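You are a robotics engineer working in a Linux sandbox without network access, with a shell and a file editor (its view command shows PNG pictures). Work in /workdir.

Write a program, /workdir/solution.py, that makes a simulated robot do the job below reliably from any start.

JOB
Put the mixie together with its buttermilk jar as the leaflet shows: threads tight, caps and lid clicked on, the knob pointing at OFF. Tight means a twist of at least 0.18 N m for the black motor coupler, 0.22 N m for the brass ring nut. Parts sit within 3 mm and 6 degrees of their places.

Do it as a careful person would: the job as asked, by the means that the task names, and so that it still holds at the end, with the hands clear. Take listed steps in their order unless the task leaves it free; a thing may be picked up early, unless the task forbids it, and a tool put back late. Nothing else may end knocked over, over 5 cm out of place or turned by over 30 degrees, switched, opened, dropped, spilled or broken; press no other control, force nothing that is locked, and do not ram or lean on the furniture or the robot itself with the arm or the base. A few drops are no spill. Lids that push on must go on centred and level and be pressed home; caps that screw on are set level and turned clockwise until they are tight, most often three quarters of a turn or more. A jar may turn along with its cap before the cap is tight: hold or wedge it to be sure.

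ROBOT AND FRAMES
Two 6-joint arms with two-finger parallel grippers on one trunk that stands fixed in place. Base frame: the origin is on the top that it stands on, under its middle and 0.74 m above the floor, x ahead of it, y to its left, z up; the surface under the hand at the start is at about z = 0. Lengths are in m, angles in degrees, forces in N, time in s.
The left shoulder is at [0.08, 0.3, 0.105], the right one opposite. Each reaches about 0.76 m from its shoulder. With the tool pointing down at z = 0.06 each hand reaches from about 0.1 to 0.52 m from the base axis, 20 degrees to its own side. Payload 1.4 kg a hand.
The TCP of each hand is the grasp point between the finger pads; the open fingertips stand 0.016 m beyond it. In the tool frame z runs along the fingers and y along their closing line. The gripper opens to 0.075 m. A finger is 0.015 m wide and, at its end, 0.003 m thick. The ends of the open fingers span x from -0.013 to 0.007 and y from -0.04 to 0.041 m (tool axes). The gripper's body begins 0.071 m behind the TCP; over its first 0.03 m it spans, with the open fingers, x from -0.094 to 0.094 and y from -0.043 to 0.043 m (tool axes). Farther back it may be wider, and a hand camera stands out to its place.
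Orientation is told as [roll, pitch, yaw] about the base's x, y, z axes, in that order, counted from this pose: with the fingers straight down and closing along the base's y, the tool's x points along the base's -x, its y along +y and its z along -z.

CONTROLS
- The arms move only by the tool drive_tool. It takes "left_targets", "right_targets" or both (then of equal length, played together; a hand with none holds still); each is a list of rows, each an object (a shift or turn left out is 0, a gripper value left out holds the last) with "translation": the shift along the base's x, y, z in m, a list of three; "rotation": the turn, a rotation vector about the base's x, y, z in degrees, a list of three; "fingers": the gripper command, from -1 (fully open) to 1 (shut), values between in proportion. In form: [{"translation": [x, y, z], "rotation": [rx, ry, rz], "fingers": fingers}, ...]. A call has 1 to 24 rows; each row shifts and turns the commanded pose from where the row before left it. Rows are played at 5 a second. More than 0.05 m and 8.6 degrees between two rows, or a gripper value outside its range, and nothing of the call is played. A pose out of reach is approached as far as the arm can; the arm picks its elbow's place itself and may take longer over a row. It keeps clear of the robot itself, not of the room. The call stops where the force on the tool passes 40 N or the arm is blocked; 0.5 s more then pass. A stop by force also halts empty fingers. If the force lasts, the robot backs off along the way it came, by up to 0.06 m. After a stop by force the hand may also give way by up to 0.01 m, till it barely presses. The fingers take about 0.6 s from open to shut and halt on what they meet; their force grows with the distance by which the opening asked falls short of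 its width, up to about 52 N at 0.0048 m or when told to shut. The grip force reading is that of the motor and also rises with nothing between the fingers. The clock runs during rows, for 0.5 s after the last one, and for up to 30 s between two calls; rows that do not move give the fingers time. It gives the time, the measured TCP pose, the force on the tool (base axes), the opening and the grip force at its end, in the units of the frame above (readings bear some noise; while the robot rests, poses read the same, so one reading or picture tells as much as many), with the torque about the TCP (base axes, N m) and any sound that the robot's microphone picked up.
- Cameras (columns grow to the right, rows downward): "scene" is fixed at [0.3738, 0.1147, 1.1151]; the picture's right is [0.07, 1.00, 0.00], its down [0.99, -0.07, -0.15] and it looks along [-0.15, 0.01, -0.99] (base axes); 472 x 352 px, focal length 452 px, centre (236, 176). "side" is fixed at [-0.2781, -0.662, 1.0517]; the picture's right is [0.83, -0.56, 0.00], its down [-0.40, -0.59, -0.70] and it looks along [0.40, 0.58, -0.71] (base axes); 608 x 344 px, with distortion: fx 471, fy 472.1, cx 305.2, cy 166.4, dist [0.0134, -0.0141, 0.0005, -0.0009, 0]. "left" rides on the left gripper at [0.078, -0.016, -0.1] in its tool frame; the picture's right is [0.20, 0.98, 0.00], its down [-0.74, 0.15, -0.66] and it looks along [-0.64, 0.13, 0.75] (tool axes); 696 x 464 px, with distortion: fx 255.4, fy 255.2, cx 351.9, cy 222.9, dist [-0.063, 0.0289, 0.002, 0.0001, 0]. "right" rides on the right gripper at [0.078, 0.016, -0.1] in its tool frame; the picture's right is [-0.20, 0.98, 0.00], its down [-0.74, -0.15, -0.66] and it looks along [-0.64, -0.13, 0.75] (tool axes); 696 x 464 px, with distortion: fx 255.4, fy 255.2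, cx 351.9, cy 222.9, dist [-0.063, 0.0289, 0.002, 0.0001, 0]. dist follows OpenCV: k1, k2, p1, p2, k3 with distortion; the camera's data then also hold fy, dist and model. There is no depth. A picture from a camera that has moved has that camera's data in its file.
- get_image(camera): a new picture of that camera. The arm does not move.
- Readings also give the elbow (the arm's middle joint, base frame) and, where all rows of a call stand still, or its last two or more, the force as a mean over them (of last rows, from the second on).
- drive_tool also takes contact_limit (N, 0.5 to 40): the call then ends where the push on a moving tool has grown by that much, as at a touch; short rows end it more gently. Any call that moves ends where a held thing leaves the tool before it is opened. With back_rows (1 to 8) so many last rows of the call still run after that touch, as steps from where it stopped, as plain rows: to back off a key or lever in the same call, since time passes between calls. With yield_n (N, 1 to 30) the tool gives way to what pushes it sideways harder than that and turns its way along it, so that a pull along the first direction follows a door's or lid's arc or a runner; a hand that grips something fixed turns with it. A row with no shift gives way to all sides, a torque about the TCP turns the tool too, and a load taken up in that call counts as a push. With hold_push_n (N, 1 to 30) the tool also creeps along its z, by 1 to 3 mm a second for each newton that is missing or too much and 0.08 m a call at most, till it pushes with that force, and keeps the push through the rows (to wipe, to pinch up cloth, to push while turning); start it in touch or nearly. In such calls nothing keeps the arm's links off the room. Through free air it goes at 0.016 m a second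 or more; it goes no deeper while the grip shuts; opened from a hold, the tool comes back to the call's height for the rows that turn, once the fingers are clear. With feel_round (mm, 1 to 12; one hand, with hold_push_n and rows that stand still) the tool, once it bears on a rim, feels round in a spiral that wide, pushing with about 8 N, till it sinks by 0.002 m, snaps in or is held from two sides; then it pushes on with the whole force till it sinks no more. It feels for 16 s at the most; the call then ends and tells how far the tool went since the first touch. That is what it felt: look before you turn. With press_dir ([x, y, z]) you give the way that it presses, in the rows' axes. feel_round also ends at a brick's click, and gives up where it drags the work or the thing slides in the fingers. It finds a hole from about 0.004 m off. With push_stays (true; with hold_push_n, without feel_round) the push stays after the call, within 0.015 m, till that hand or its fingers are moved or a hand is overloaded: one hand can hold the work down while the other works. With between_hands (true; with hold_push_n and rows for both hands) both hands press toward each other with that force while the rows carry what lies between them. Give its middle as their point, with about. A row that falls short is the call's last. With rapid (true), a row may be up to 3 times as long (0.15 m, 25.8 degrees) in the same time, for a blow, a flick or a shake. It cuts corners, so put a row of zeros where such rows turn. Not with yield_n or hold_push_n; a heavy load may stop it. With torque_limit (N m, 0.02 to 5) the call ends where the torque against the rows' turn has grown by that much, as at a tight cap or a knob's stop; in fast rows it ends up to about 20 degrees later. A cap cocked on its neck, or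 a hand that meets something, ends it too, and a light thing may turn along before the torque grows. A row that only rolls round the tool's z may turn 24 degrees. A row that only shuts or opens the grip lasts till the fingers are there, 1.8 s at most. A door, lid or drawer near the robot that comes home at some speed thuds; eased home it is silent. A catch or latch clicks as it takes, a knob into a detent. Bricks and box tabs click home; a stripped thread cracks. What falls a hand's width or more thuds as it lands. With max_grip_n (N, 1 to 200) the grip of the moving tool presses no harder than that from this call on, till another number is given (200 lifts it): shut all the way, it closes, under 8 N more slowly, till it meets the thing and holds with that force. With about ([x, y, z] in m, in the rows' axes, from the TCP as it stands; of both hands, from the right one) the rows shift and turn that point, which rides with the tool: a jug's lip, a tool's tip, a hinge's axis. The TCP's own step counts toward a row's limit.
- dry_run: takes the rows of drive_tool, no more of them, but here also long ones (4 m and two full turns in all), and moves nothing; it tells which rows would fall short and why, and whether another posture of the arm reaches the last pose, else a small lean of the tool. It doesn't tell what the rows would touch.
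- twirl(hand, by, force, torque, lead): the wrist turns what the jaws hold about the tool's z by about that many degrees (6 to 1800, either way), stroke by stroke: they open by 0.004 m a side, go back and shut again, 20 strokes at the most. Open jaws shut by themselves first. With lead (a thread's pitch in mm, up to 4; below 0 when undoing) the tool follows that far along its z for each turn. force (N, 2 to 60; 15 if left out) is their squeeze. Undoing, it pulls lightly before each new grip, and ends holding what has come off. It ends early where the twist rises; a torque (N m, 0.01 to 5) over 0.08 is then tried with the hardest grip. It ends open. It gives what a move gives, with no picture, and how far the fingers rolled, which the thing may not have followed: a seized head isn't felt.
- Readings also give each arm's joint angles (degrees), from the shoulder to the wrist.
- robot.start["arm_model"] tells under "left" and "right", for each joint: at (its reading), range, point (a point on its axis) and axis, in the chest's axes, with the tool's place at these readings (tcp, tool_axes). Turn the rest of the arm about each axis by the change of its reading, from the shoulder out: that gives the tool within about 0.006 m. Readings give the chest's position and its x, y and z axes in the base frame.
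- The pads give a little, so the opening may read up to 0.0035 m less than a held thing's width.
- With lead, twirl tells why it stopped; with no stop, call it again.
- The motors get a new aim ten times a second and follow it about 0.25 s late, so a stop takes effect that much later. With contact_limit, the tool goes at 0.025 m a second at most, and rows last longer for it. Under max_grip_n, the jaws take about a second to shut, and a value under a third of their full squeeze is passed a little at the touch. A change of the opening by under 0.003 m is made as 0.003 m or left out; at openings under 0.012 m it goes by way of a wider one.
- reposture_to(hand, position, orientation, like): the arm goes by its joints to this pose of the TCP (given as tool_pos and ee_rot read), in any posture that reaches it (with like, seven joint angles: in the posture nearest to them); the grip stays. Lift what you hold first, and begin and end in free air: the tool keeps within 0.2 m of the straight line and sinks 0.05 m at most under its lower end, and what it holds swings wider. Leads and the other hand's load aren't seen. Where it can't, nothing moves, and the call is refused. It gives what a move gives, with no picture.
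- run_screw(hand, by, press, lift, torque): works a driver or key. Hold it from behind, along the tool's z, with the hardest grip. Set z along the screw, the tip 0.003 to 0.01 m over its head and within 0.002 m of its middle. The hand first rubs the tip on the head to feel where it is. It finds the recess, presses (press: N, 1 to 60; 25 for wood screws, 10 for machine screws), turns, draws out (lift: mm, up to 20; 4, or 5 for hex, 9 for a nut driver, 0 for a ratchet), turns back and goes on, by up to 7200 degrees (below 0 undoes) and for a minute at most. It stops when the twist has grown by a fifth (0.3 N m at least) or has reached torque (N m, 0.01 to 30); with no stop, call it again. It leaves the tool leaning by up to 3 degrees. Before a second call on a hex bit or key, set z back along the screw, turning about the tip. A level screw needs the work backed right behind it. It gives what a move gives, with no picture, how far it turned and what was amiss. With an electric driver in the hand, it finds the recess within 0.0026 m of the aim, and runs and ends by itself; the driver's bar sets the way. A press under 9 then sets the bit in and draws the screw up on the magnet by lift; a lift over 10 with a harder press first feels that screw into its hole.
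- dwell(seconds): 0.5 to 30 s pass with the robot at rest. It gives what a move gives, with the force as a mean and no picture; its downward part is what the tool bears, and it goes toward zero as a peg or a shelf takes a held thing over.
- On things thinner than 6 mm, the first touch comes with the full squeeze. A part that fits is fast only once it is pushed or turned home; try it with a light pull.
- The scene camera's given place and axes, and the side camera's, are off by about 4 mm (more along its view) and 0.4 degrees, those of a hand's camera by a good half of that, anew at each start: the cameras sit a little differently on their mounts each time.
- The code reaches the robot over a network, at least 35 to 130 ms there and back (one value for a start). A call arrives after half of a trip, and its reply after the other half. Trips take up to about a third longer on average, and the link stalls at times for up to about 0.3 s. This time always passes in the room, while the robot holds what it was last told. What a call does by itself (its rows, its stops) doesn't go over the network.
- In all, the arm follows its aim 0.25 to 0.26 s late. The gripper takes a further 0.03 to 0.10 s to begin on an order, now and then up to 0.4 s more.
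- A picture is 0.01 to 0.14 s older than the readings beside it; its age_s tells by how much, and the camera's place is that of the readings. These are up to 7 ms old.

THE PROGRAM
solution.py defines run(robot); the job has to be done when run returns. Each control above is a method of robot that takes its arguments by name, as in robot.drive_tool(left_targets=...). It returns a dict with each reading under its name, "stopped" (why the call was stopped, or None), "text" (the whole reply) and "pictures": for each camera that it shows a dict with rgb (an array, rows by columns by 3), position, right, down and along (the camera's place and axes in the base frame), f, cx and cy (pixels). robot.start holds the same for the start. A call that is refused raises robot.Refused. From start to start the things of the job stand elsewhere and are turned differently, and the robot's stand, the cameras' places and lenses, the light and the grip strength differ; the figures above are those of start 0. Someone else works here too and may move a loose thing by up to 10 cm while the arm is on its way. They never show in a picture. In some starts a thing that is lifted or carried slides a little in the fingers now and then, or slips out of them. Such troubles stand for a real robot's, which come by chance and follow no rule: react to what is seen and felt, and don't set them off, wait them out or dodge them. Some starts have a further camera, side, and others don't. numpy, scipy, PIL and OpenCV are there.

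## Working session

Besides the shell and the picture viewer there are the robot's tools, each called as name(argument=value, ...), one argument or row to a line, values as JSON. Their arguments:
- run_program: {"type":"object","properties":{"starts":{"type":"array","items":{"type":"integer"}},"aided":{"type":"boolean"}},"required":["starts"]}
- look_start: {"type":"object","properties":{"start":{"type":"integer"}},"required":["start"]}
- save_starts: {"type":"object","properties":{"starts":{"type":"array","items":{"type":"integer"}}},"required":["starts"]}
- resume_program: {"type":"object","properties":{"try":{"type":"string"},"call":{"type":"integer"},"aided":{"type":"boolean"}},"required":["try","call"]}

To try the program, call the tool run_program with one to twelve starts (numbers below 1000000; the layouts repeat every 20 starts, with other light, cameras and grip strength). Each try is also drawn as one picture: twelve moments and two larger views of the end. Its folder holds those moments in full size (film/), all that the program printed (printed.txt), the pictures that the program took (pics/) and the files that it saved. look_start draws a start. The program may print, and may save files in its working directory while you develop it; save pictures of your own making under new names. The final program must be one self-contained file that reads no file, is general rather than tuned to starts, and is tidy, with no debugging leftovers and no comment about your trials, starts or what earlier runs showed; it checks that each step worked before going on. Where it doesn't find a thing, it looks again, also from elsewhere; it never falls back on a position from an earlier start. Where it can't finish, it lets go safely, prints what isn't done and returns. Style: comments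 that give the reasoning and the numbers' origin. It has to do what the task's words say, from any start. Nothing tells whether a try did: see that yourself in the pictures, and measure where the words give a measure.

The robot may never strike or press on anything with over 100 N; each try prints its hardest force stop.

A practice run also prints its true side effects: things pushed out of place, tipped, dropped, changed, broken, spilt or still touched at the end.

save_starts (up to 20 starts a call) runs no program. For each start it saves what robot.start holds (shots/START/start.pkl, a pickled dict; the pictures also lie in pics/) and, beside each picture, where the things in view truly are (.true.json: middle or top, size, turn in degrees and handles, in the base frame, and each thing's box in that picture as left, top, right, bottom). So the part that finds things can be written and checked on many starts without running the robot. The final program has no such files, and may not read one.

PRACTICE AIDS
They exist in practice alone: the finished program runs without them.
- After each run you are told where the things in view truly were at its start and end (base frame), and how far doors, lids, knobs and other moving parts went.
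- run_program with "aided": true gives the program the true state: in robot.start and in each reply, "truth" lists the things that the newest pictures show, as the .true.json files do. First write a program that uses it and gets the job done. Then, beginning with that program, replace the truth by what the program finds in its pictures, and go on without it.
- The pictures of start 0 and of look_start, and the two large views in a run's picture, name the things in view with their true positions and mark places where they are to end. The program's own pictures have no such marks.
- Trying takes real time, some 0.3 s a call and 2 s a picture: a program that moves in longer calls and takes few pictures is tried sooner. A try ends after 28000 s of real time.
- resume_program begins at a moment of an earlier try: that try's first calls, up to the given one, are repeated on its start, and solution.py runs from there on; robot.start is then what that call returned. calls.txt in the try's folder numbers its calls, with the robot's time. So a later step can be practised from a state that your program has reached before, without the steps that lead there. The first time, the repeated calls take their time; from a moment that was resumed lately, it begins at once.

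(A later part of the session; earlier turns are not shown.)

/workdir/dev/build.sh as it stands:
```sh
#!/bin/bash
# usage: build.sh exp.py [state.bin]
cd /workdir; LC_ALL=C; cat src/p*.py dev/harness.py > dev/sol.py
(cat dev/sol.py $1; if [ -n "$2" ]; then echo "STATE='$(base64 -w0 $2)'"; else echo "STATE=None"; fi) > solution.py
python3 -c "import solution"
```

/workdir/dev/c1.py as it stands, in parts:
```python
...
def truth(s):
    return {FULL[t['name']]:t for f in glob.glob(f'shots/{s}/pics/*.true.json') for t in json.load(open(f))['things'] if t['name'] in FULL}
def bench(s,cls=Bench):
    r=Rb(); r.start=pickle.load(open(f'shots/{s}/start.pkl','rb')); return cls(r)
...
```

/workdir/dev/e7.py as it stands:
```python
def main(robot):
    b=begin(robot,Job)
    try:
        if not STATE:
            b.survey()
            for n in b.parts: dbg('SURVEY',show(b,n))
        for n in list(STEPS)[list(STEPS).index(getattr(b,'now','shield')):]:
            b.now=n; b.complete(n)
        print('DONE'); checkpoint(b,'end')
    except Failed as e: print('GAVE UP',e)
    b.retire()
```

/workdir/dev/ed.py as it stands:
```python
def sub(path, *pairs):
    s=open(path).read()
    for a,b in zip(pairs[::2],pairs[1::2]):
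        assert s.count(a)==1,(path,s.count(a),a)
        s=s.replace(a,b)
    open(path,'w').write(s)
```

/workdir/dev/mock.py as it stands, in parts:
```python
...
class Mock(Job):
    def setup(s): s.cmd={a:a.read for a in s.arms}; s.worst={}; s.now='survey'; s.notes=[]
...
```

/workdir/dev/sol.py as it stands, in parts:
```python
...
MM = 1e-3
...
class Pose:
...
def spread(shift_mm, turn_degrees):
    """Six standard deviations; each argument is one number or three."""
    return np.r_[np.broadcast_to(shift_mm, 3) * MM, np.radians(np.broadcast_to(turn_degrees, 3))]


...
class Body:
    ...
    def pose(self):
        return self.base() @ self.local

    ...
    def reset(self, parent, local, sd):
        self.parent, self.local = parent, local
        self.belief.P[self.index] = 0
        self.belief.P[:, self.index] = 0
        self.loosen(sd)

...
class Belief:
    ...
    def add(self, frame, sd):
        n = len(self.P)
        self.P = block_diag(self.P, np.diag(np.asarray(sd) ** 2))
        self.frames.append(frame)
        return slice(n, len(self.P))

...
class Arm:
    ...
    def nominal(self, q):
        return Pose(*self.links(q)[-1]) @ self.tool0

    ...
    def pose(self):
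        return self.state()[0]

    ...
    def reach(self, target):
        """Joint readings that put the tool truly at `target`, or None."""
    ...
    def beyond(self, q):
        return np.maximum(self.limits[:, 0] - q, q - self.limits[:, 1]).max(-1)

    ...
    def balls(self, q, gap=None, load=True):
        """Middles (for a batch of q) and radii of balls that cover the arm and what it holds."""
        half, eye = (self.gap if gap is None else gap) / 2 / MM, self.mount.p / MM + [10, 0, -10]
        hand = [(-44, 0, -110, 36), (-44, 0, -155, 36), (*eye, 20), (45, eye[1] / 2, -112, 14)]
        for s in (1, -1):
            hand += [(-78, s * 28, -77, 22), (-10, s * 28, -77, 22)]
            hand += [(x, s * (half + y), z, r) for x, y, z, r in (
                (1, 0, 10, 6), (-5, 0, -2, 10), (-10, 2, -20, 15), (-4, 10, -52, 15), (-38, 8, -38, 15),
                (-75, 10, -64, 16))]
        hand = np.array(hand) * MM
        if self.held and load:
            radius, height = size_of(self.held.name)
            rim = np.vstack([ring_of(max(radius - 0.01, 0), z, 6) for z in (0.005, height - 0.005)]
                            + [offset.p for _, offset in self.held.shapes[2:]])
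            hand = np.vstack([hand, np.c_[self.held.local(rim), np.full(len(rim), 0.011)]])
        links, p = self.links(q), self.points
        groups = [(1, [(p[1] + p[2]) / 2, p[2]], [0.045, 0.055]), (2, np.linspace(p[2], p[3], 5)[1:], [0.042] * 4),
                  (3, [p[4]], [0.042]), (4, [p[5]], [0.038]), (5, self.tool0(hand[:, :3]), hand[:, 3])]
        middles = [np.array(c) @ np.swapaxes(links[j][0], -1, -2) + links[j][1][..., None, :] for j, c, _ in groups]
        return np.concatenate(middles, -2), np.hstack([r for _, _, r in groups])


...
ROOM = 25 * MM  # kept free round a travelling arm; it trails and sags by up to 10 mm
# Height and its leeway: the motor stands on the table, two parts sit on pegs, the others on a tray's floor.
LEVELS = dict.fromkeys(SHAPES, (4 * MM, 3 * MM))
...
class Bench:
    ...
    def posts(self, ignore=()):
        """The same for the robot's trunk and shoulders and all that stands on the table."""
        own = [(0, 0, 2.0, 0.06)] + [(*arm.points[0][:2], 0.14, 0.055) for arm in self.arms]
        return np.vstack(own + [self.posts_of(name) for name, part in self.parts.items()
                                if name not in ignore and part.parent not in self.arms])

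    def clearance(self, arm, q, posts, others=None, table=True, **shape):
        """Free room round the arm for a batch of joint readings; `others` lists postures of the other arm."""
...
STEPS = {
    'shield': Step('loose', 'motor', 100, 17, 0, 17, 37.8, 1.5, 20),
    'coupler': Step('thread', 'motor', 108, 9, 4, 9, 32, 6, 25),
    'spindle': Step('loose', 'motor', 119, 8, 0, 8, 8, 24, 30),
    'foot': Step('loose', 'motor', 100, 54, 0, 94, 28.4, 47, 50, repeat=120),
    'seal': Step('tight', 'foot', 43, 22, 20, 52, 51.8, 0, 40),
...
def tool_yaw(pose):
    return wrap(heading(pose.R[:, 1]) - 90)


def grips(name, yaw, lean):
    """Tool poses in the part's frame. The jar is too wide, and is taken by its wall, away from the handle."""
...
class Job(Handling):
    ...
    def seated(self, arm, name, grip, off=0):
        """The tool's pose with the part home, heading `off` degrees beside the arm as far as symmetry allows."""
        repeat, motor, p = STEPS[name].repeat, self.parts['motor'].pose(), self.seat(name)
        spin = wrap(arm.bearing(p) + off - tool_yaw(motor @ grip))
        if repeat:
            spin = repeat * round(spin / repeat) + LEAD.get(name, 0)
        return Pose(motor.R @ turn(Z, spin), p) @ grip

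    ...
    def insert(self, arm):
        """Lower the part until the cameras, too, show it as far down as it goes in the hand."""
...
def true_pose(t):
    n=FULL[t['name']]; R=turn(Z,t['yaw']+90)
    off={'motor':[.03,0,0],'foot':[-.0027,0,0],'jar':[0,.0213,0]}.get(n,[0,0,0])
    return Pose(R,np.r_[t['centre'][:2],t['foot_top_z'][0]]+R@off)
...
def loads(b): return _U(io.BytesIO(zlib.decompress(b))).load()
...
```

run_program(
  starts=[9],
  aided=true,
)

```text
start 9: the program ran to its end; ended at 3 s after 24 calls; force stops 0; side effects: none; picture: runs/041_start9/film.png
truly, at the start (base frame, m): mixie motor middle [0.277, 0.11, 0.059], turned -92.0 degrees; grey drip shield middle [0.242, -0.065, 0.008], turned -90.0 degrees; jar spindle middle [0.242, -0.225, 0.042], turned -90.0 degrees; black jar foot middle [0.227, 0.48, 0.037], turned -85.0 degrees; red seal middle [0.223, 0.304, 0.015], turned -85.0 degrees; steel mixie jar middle [0.396, 0.462, 0.038], turned -85.0 degrees; orange spacer middle [0.313, 0.311, 0.016], turned -85.0 degrees; wavy whipper middle [0.332, -0.16, 0.01], turned -90.0 degrees; black motor coupler middle [0.242, -0.145, 0.014], turned -90.0 degrees; brass ring nut middle [0.332, -0.07, 0.01], turned -90.0 degrees; blue spindle cap middle [0.332, -0.25, 0.013], turned -90.0 degrees; white jar lid middle [0.442, -0.11, 0.018], turned -90.0 degrees; red lid stopper middle [0.447, -0.26, 0.015], turned -90.0 degrees; speed knob middle [0.408, 0.318, 0.013], turned -85.0 degrees; teal tray middle [0.325, 0.412, 0.011], turned -85.0 degrees; dark green tray middle [0.357, -0.17, 0.007], turned -90.0 degrees
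truly, at the end (base frame, m): mixie motor middle [0.277, 0.11, 0.059], turned -92.0 degrees; grey drip shield middle [0.242, -0.065, 0.008], turned -90.0 degrees; jar spindle middle [0.242, -0.225, 0.042], turned -90.0 degrees; black jar foot middle [0.227, 0.48, 0.037], turned -85.0 degrees; red seal middle [0.223, 0.304, 0.015], turned -85.0 degrees; steel mixie jar middle [0.396, 0.462, 0.038], turned -85.0 degrees; orange spacer middle [0.313, 0.311, 0.016], turned -85.0 degrees; wavy whipper middle [0.332, -0.16, 0.01], turned -90.0 degrees; black motor coupler middle [0.242, -0.145, 0.014], turned -90.0 degrees; brass ring nut middle [0.332, -0.07, 0.01], turned -90.0 degrees; blue spindle cap middle [0.332, -0.25, 0.013], turned -90.0 degrees; white jar lid middle [0.442, -0.11, 0.018], turned -90.0 degrees; red lid stopper middle [0.447, -0.26, 0.015], turned -90.0 degrees; speed knob middle [0.408, 0.318, 0.013], turned -85.0 degrees; teal tray middle [0.325, 0.412, 0.011], turned -85.0 degrees; dark green tray middle [0.357, -0.17, 0.007], turned -90.0 degrees
0.03 -90 10 the arm would meet the robot's body tip x 96 radius 35 ball 26 z 89
0.03 -90 36 the arm would meet the robot's body tip x 92 radius 31 ball 27 z 138
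0.03 -60 10 the arm would meet the robot's body tip x 95 radius 37 ball 25 z 97
0.03 -60 36 the arm would meet the robot's body tip x 96 radius 37 ball 25 z 87
0.03 -30 10 the arm would meet the robot's body tip x 84 radius 40 ball 25 z 97
0.03 -30 36 the arm would meet the robot's body tip x 108 radius 11 ball 6 z 215
0.03 0 10 the arm would meet the robot's body tip x 125 radius 2 ball 10 z 139
0.03 0 36 the arm would meet the robot's body tip x 187 radius 24 ball 10 z 80
0.06 -90 10 the arm would meet the robot's body tip x 80 radius 19 ball 26 z 119
0.06 -90 36 the arm would meet the robot's body tip x 70 radius 11 ball 27 z 168
0.06 -60 10 the arm would meet the robot's body tip x 77 radius 20 ball 25 z 127
0.06 -60 36 the arm would meet the robot's body tip x 78 radius 24 ball 26 z 126
0.06 -30 10 the arm would meet the robot's body tip x 67 radius 23 ball 25 z 127
0.06 -30 36 the arm would meet the robot's body tip x 88 radius -7 ball 6 z 243
0.06 0 10 the arm would meet the robot's body tip x 114 radius -4 ball 10 z 169
0.06 0 36 the arm would meet the robot's body tip x 179 radius 17 ball 10 z 110
0.12 -90 10 the arm would meet the robot's body tip x 49 radius -11 ball 26 z 179
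0.12 -90 36 the arm would meet the robot's body tip x 40 radius 1 ball 27 z 228
0.12 -60 10 the arm would meet the robot's body tip x 48 radius -2 ball 25 z 187
0.12 -60 36 the arm would meet the robot's body tip x 45 radius -6 ball 26 z 186
0.12 -30 10 the arm would meet the robot's body tip x 38 radius -4 ball 25 z 187
0.12 -30 36 the arm would meet the robot's body tip x 65 radius -14 ball 6 z 301
0.12 0 10 the arm would meet the robot's body tip x 92 radius 2 ball 10 z 229
0.12 0 36 the arm would meet the robot's body tip x 150 radius -5 ball 10 z 170
real 4 cpu 1
```

View /workdir/pics/o.png

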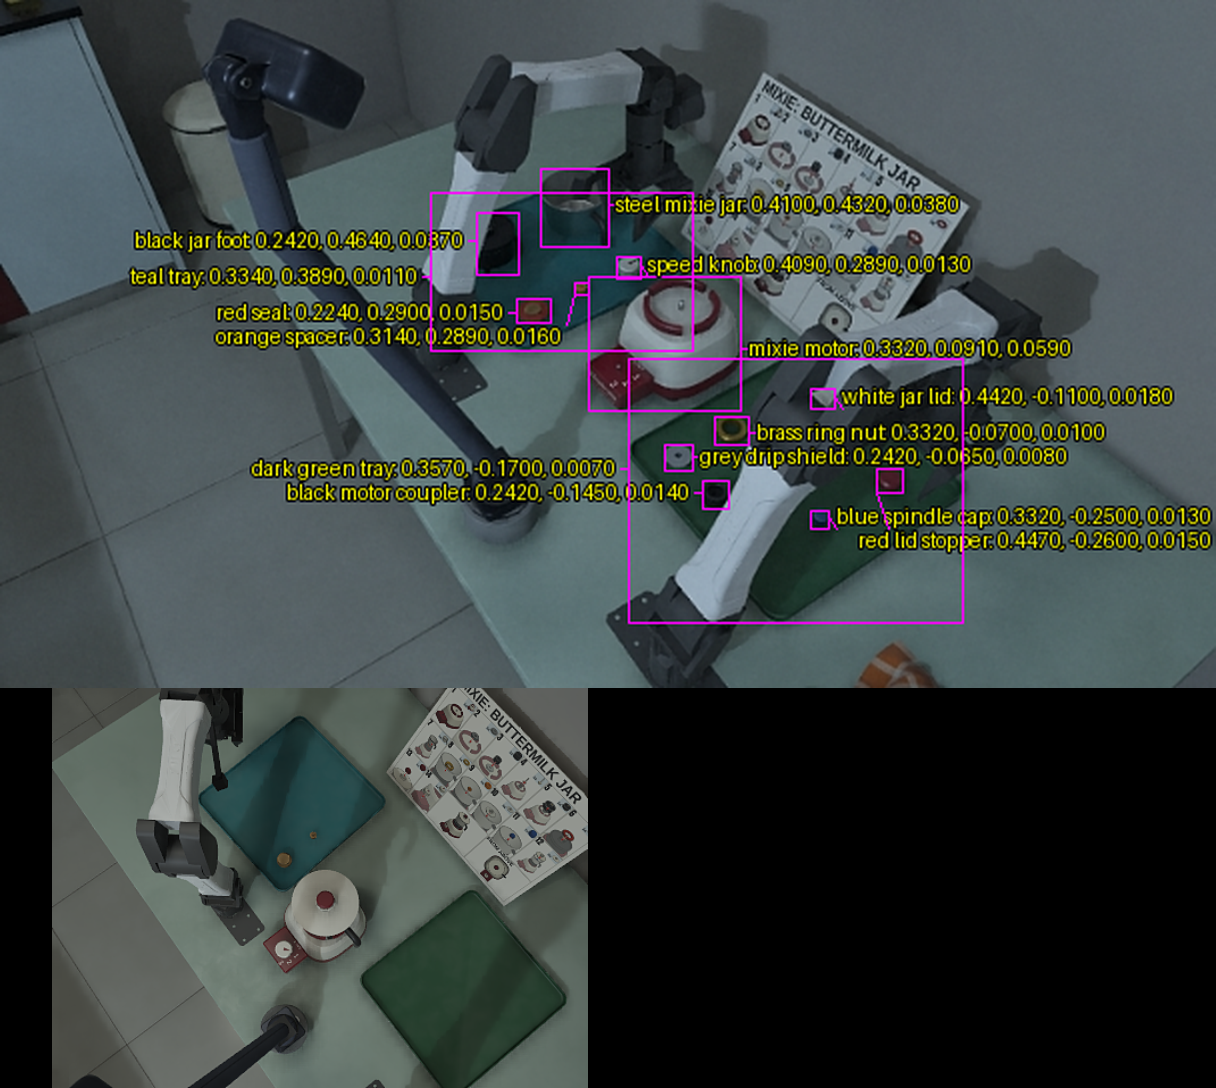

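```bash
cd /workdir && cp old/final_038.py solution.py && python3 - <<'E'
import sys; sys.path.insert(0,'dev')
from ed import sub
sub('src/p5_bench.py', """        own = [(0, 0, 2.0, 0.06)] + [""", """        own = TRUNK + [""")
sub('src/p5_bench.py', """# Height and its leeway""", """TRUNK = [(0, 0, 2.0, 0.025), (0, 0, 0.13, 0.038), (0, 0, 0.09, 0.052)]  # a pole on a foot, sized by dry runs
# Height and its leeway""")
E
cat src/p*.py dev/harness.py > dev/sol.py; cat > dev/m3.py <<'E'
from mock import *
b=bench(8,Mock); b.setup()
for n,t in truth(8).items(): b.add(n,true_pose(t),spread(1,1))
for n,st in STEPS.items(): b.parts[n].reset(b.parts[st.base],Pose(None,st.seat),spread(1,1))
for y in (0,30,60,90,130):
  out=[]
  for x in (200,215,230,245,260):
    b.parts['motor'].reset(None,Pose(None,np.array([x,y,0])*MM),spread(1,1))
    best=(-99,)
    for arm in b.arms[:1]:
      for lean in range(8,38,7):
        for yaw in range(-130,131,10):
            q=arm.reach(b.seated(arm,'knob',grips('knob',yaw,lean)[0]))
            if q is not None and arm.beyond(q)<-.035:
                c=b.clearance(arm,q,b.posts(['knob']),[],table=False,gap=.048)
                best=max(best,(round(c*1e3),yaw,lean))
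    out.append(f'{x}:{best}')
  sys.stdout.write(f'{y} '+' '.join(out)+'\n')
E
python3 dev/m3.py
```

```text
0 200:(-3, -70, 15) 215:(2, -120, 8) 230:(5, -130, 8) 245:(5, -130, 8) 260:(5, -130, 8)
30 200:(0, -80, 29) 215:(0, -50, 36) 230:(3, -40, 36) 245:(8, -30, 36) 260:(8, -30, 36)
60 200:(4, -40, 36) 215:(4, -40, 36) 230:(8, -30, 36) 245:(13, -20, 36) 260:(13, -20, 36)
90 200:(9, -20, 36) 215:(13, -20, 36) 230:(13, -20, 36) 245:(16, -10, 36) 260:(16, -10, 36)
130 200:(15, 0, 36) 215:(15, 10, 36) 230:(16, -10, 36) 245:(16, -10, 36) 260:(16, 0, 36)
```

```bash
cd /workdir && cat > /tmp/c1.sh <<'E'
for c in "$@"; do timeout 130 python3 dev/mock.py $c || echo "TIMEOUT $c"; done
E
(bash /tmp/c1.sh "9 -96 22 2 knob" "8 -85 0 0 knob" "5 -60 10 0 knob" "8 -70 -25 5 knob" "8 -50 0 0 knob" > /tmp/m1.txt 2>&1 &  bash /tmp/c1.sh "9 -95 -30 0 knob" "4 -100 0 0 knob" "4 -80 -25 0 knob" "5 -80 10 0 knob" "8 70 0 0 nut" "13 100 0 0 nut" > /tmp/m2.txt 2>&1; wait); cat /tmp/m1.txt /tmp/m2.txt
```

```text
ok 9 -96 22 2 hub[211 131] 14s knob:l36F99(d249 e28) || 
ok 8 -85 0 0 hub[232   1] 13s knob:l8F99(d214 e45) || knob/ownr-1@travel<press
ok 5 -60 10 0 hub[240  14] 12s knob:l8F99(d216 e42) || 
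ok 8 -70 -25 5 hub[247 -24] 12s knob:l8F99(d185 e45) || 
ok 8 -50 0 0 hub[267   1] 11s knob:l8F99(d225 e40) || 
ok 9 -95 -30 0 hub[212  79] 14s knob:l36F99(d227 e37) || 
ok 4 -100 0 0 hub[212  94] 13s knob:l36F99(d279 e48) || 
ok 4 -80 -25 0 hub[232  69] 13s knob:l36F99(d261 e42) || 
ok 5 -80 10 0 hub[220  14] 97s knob:r8F99(d193 e45) || 
ok 8 70 0 0 hub[387   1] 43s knob:l36F99(d208 e32) || 
ok 13 100 0 0 hub[457  96] 63s knob:l36F99(d201 e32) || 
```

```bash
cd /workdir && cat > dev/m4.py <<'E'
import sys; sys.path.insert(0,'/workdir/dev')
from c1 import *
import re
for d in sorted(glob.glob('runs/037_*')):
    n=re.findall(r'CHECKPOINT knob down (\d+)',open(d+'/calls.log').read())[0]
    b,tr,_=loads(open(f'{d}/state_{n}.bin','rb').read())
    a=[a for a in b.arms if a.held][0]
    pts=np.array([[0,0,.015],[-.08,0,-.07],[.09,0,-.11]])
    t=a.pose()(pts)
    e0=np.linalg.norm(a.nominal(a.q)(pts)-t,axis=1)*1e3
    e1=np.linalg.norm(a.nominal(a.q+a.errors[:6])(pts)+a.errors[24:27]-t,axis=1)*1e3
    sys.stdout.write(f'{d[-3:]} {a.side} {e0} {e1} yaw {tool_yaw(a.pose()):.0f} clear {1e3*b.clearance(a,a.q,b.posts(),[],table=False,load=False):.0f}\n')
E
python3 dev/m4.py
```

```text
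212 left [6.8 8.  5.5] [2. 2. 2.] yaw 3 clear 15
213 left [23.7 17.4 17.4] [3.8 3.6 2.5] yaw -13 clear 5
214 left [9.7 7.  6.4] [2.2 2.2 2.2] yaw -4 clear 14
215 left [ 9.8 12.2  3.2] [1.5 1.1 1.6] yaw -10 clear 6
216 left [4.2 2.9 5. ] [1.  0.4 0.6] yaw -9 clear 11
217 left [16.2 13.6 16.1] [4.2 3.7 3. ] yaw -15 clear 13
218 left [12.6 10.8 13. ] [2.9 2.5 2.3] yaw -6 clear 10
219 left [15.6  9.  12.8] [4.2 3.8 3. ] yaw 0 clear 16
220 left [1.2 3.7 3. ] [3.7 3.4 2. ] yaw -13 clear 13
221 left [18.4 11.5 14.9] [1.9 2.  2.3] yaw -4 clear 15
222 left [3.8 6.5 2.3] [1.8 1.9 1.7] yaw -21 clear 10
223 left [4.8 5.4 7.6] [4.  3.8 2.2] yaw -15 clear 13
```

```bash
cd /workdir && python3 - <<'E'
import sys; sys.path.insert(0,'dev')
from ed import sub
sub('src/p4_arm.py', """        links, p = self.links(q), self.points
""", """        # The joints' zeros and the shoulder's shift account for all but about 4 mm of the arm's error.
        links, p = self.links(q + self.errors[:6]), self.points
""")
sub('src/p4_arm.py', """        return np.concatenate(middles, -2), np.hstack""", """        return np.concatenate(middles, -2) + self.errors[24:27], np.hstack""")
E
cat src/p*.py dev/harness.py > dev/sol.py; awk 'length>120' src/*.py
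(for s in 0 2 4 5 6 10; do A=1 python3 dev/mock.py $s 0 0 0; done > /tmp/m1.txt 2>&1 & for s in 1 3 7 8 11 13; do A=1 python3 dev/mock.py $s 0 0 0; done > /tmp/m2.txt 2>&1; wait); cat /tmp/m1.txt /tmp/m2.txt | sed -E 's/F99//g; s/\(d[0-9]+ e[0-9]+\)//g'
```

```text
ok 0 0 0 0 hub[362  92] 91s shie:l8 coup:l10 sw112 spin:l28 foot:l18 seal:l12 jar:l19 nut:l16 sw112 spac:l18 whip:l20 cap:l38F88 lid:l28F72 stop:l28F54 knob:l36 || 
ok 2 0 0 0 hub[341 109] 82s shie:l8 coup:l8 sw112 spin:l26 foot:l16 seal:l10 jar:l19 nut:l16 sw112 spac:l18 whip:l20 cap:l36F90 lid:l28F77 stop:l26F60 knob:l36 || 
ok 4 0 0 0 hub[312  94] 61s shie:l8 coup:l10 sw112 spin:l28 foot:l16 seal:l8 jar:l19 nut:l16 sw112 spac:l18 whip:l20 cap:l38F84 lid:l30F72 stop:r38F45 knob:l36 || 
ok 5 0 0 0 hub[300   4] 58s shie:r8 coup:r8 sw112 spin:r12 foot:l20 seal:l12 jar:l20 nut:r16 sw112 spac:l18 whip:r20 cap:r20 lid:r26F64 stop:r28F46 knob:l36 || 
ok 6 0 0 0 hub[352 113] 78s shie:l8 coup:l8 sw112 spin:l26 foot:l18 seal:l10 jar:l19 nut:l16 sw112 spac:l18 whip:l20 cap:l36F90 lid:l26F83 stop:l26F58 knob:l36 || 
ok 10 0 0 0 hub[322 104] 79s shie:l8 coup:l10 sw112 spin:l28 foot:l16 seal:l10 jar:l17 nut:l16 sw112 spac:l18 whip:l20 cap:l38F85 lid:l30F72 stop:l26F62 knob:l36 || 
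ok 1 0 0 0 hub[331 123] 87s shie:l8 coup:l8 sw112 spin:l26 foot:l16 seal:l8 jar:l17 nut:l16 sw112 spac:l18 whip:l20 cap:l36F88 lid:l26F87 stop:l26F63 knob:l34 || 
ok 3 0 0 0 hub[335  99] 79s shie:l8 coup:l8 sw112 spin:l26 foot:l18 seal:l10 jar:l19 nut:l16 sw112 spac:l18 whip:l20 cap:l36F90 lid:l28F76 stop:l26F59 knob:l36 || 
ok 7 0 0 0 hub[330 106] 74s shie:l8 coup:l8 sw112 spin:l26 foot:l16 seal:l10 jar:l17 nut:l16 sw112 spac:l18 whip:l18 cap:l36F89 lid:l26F86 stop:l26F62 knob:l34 || 
ok 8 0 0 0 hub[317   1] 59s shie:r8 coup:r8 sw112 spin:r12 foot:l20 seal:l14 jar:l20 nut:r16 sw96 spac:l20 whip:r20 cap:r20 lid:r26F59 stop:r28F41 knob:l36 || 
ok 11 0 0 0 hub[314 107] 73s shie:l8 coup:l10 sw112 spin:l28 foot:l16 seal:l8 jar:l19 nut:l16 sw112 spac:l18 whip:l22 cap:l38F84 lid:l30F72 stop:l26F64 knob:l36 || 
ok 13 0 0 0 hub[357  96] 80s shie:l8 coup:l8 sw112 spin:l26 foot:l18 seal:l12 jar:l19 nut:l16 sw112 spac:l18 whip:l22 cap:l38F87 lid:l30F71 stop:l26F53 knob:l36 || 
```

```bash
cd /workdir && dev/build.sh dev/e7.py
```

```text
(no output)
```

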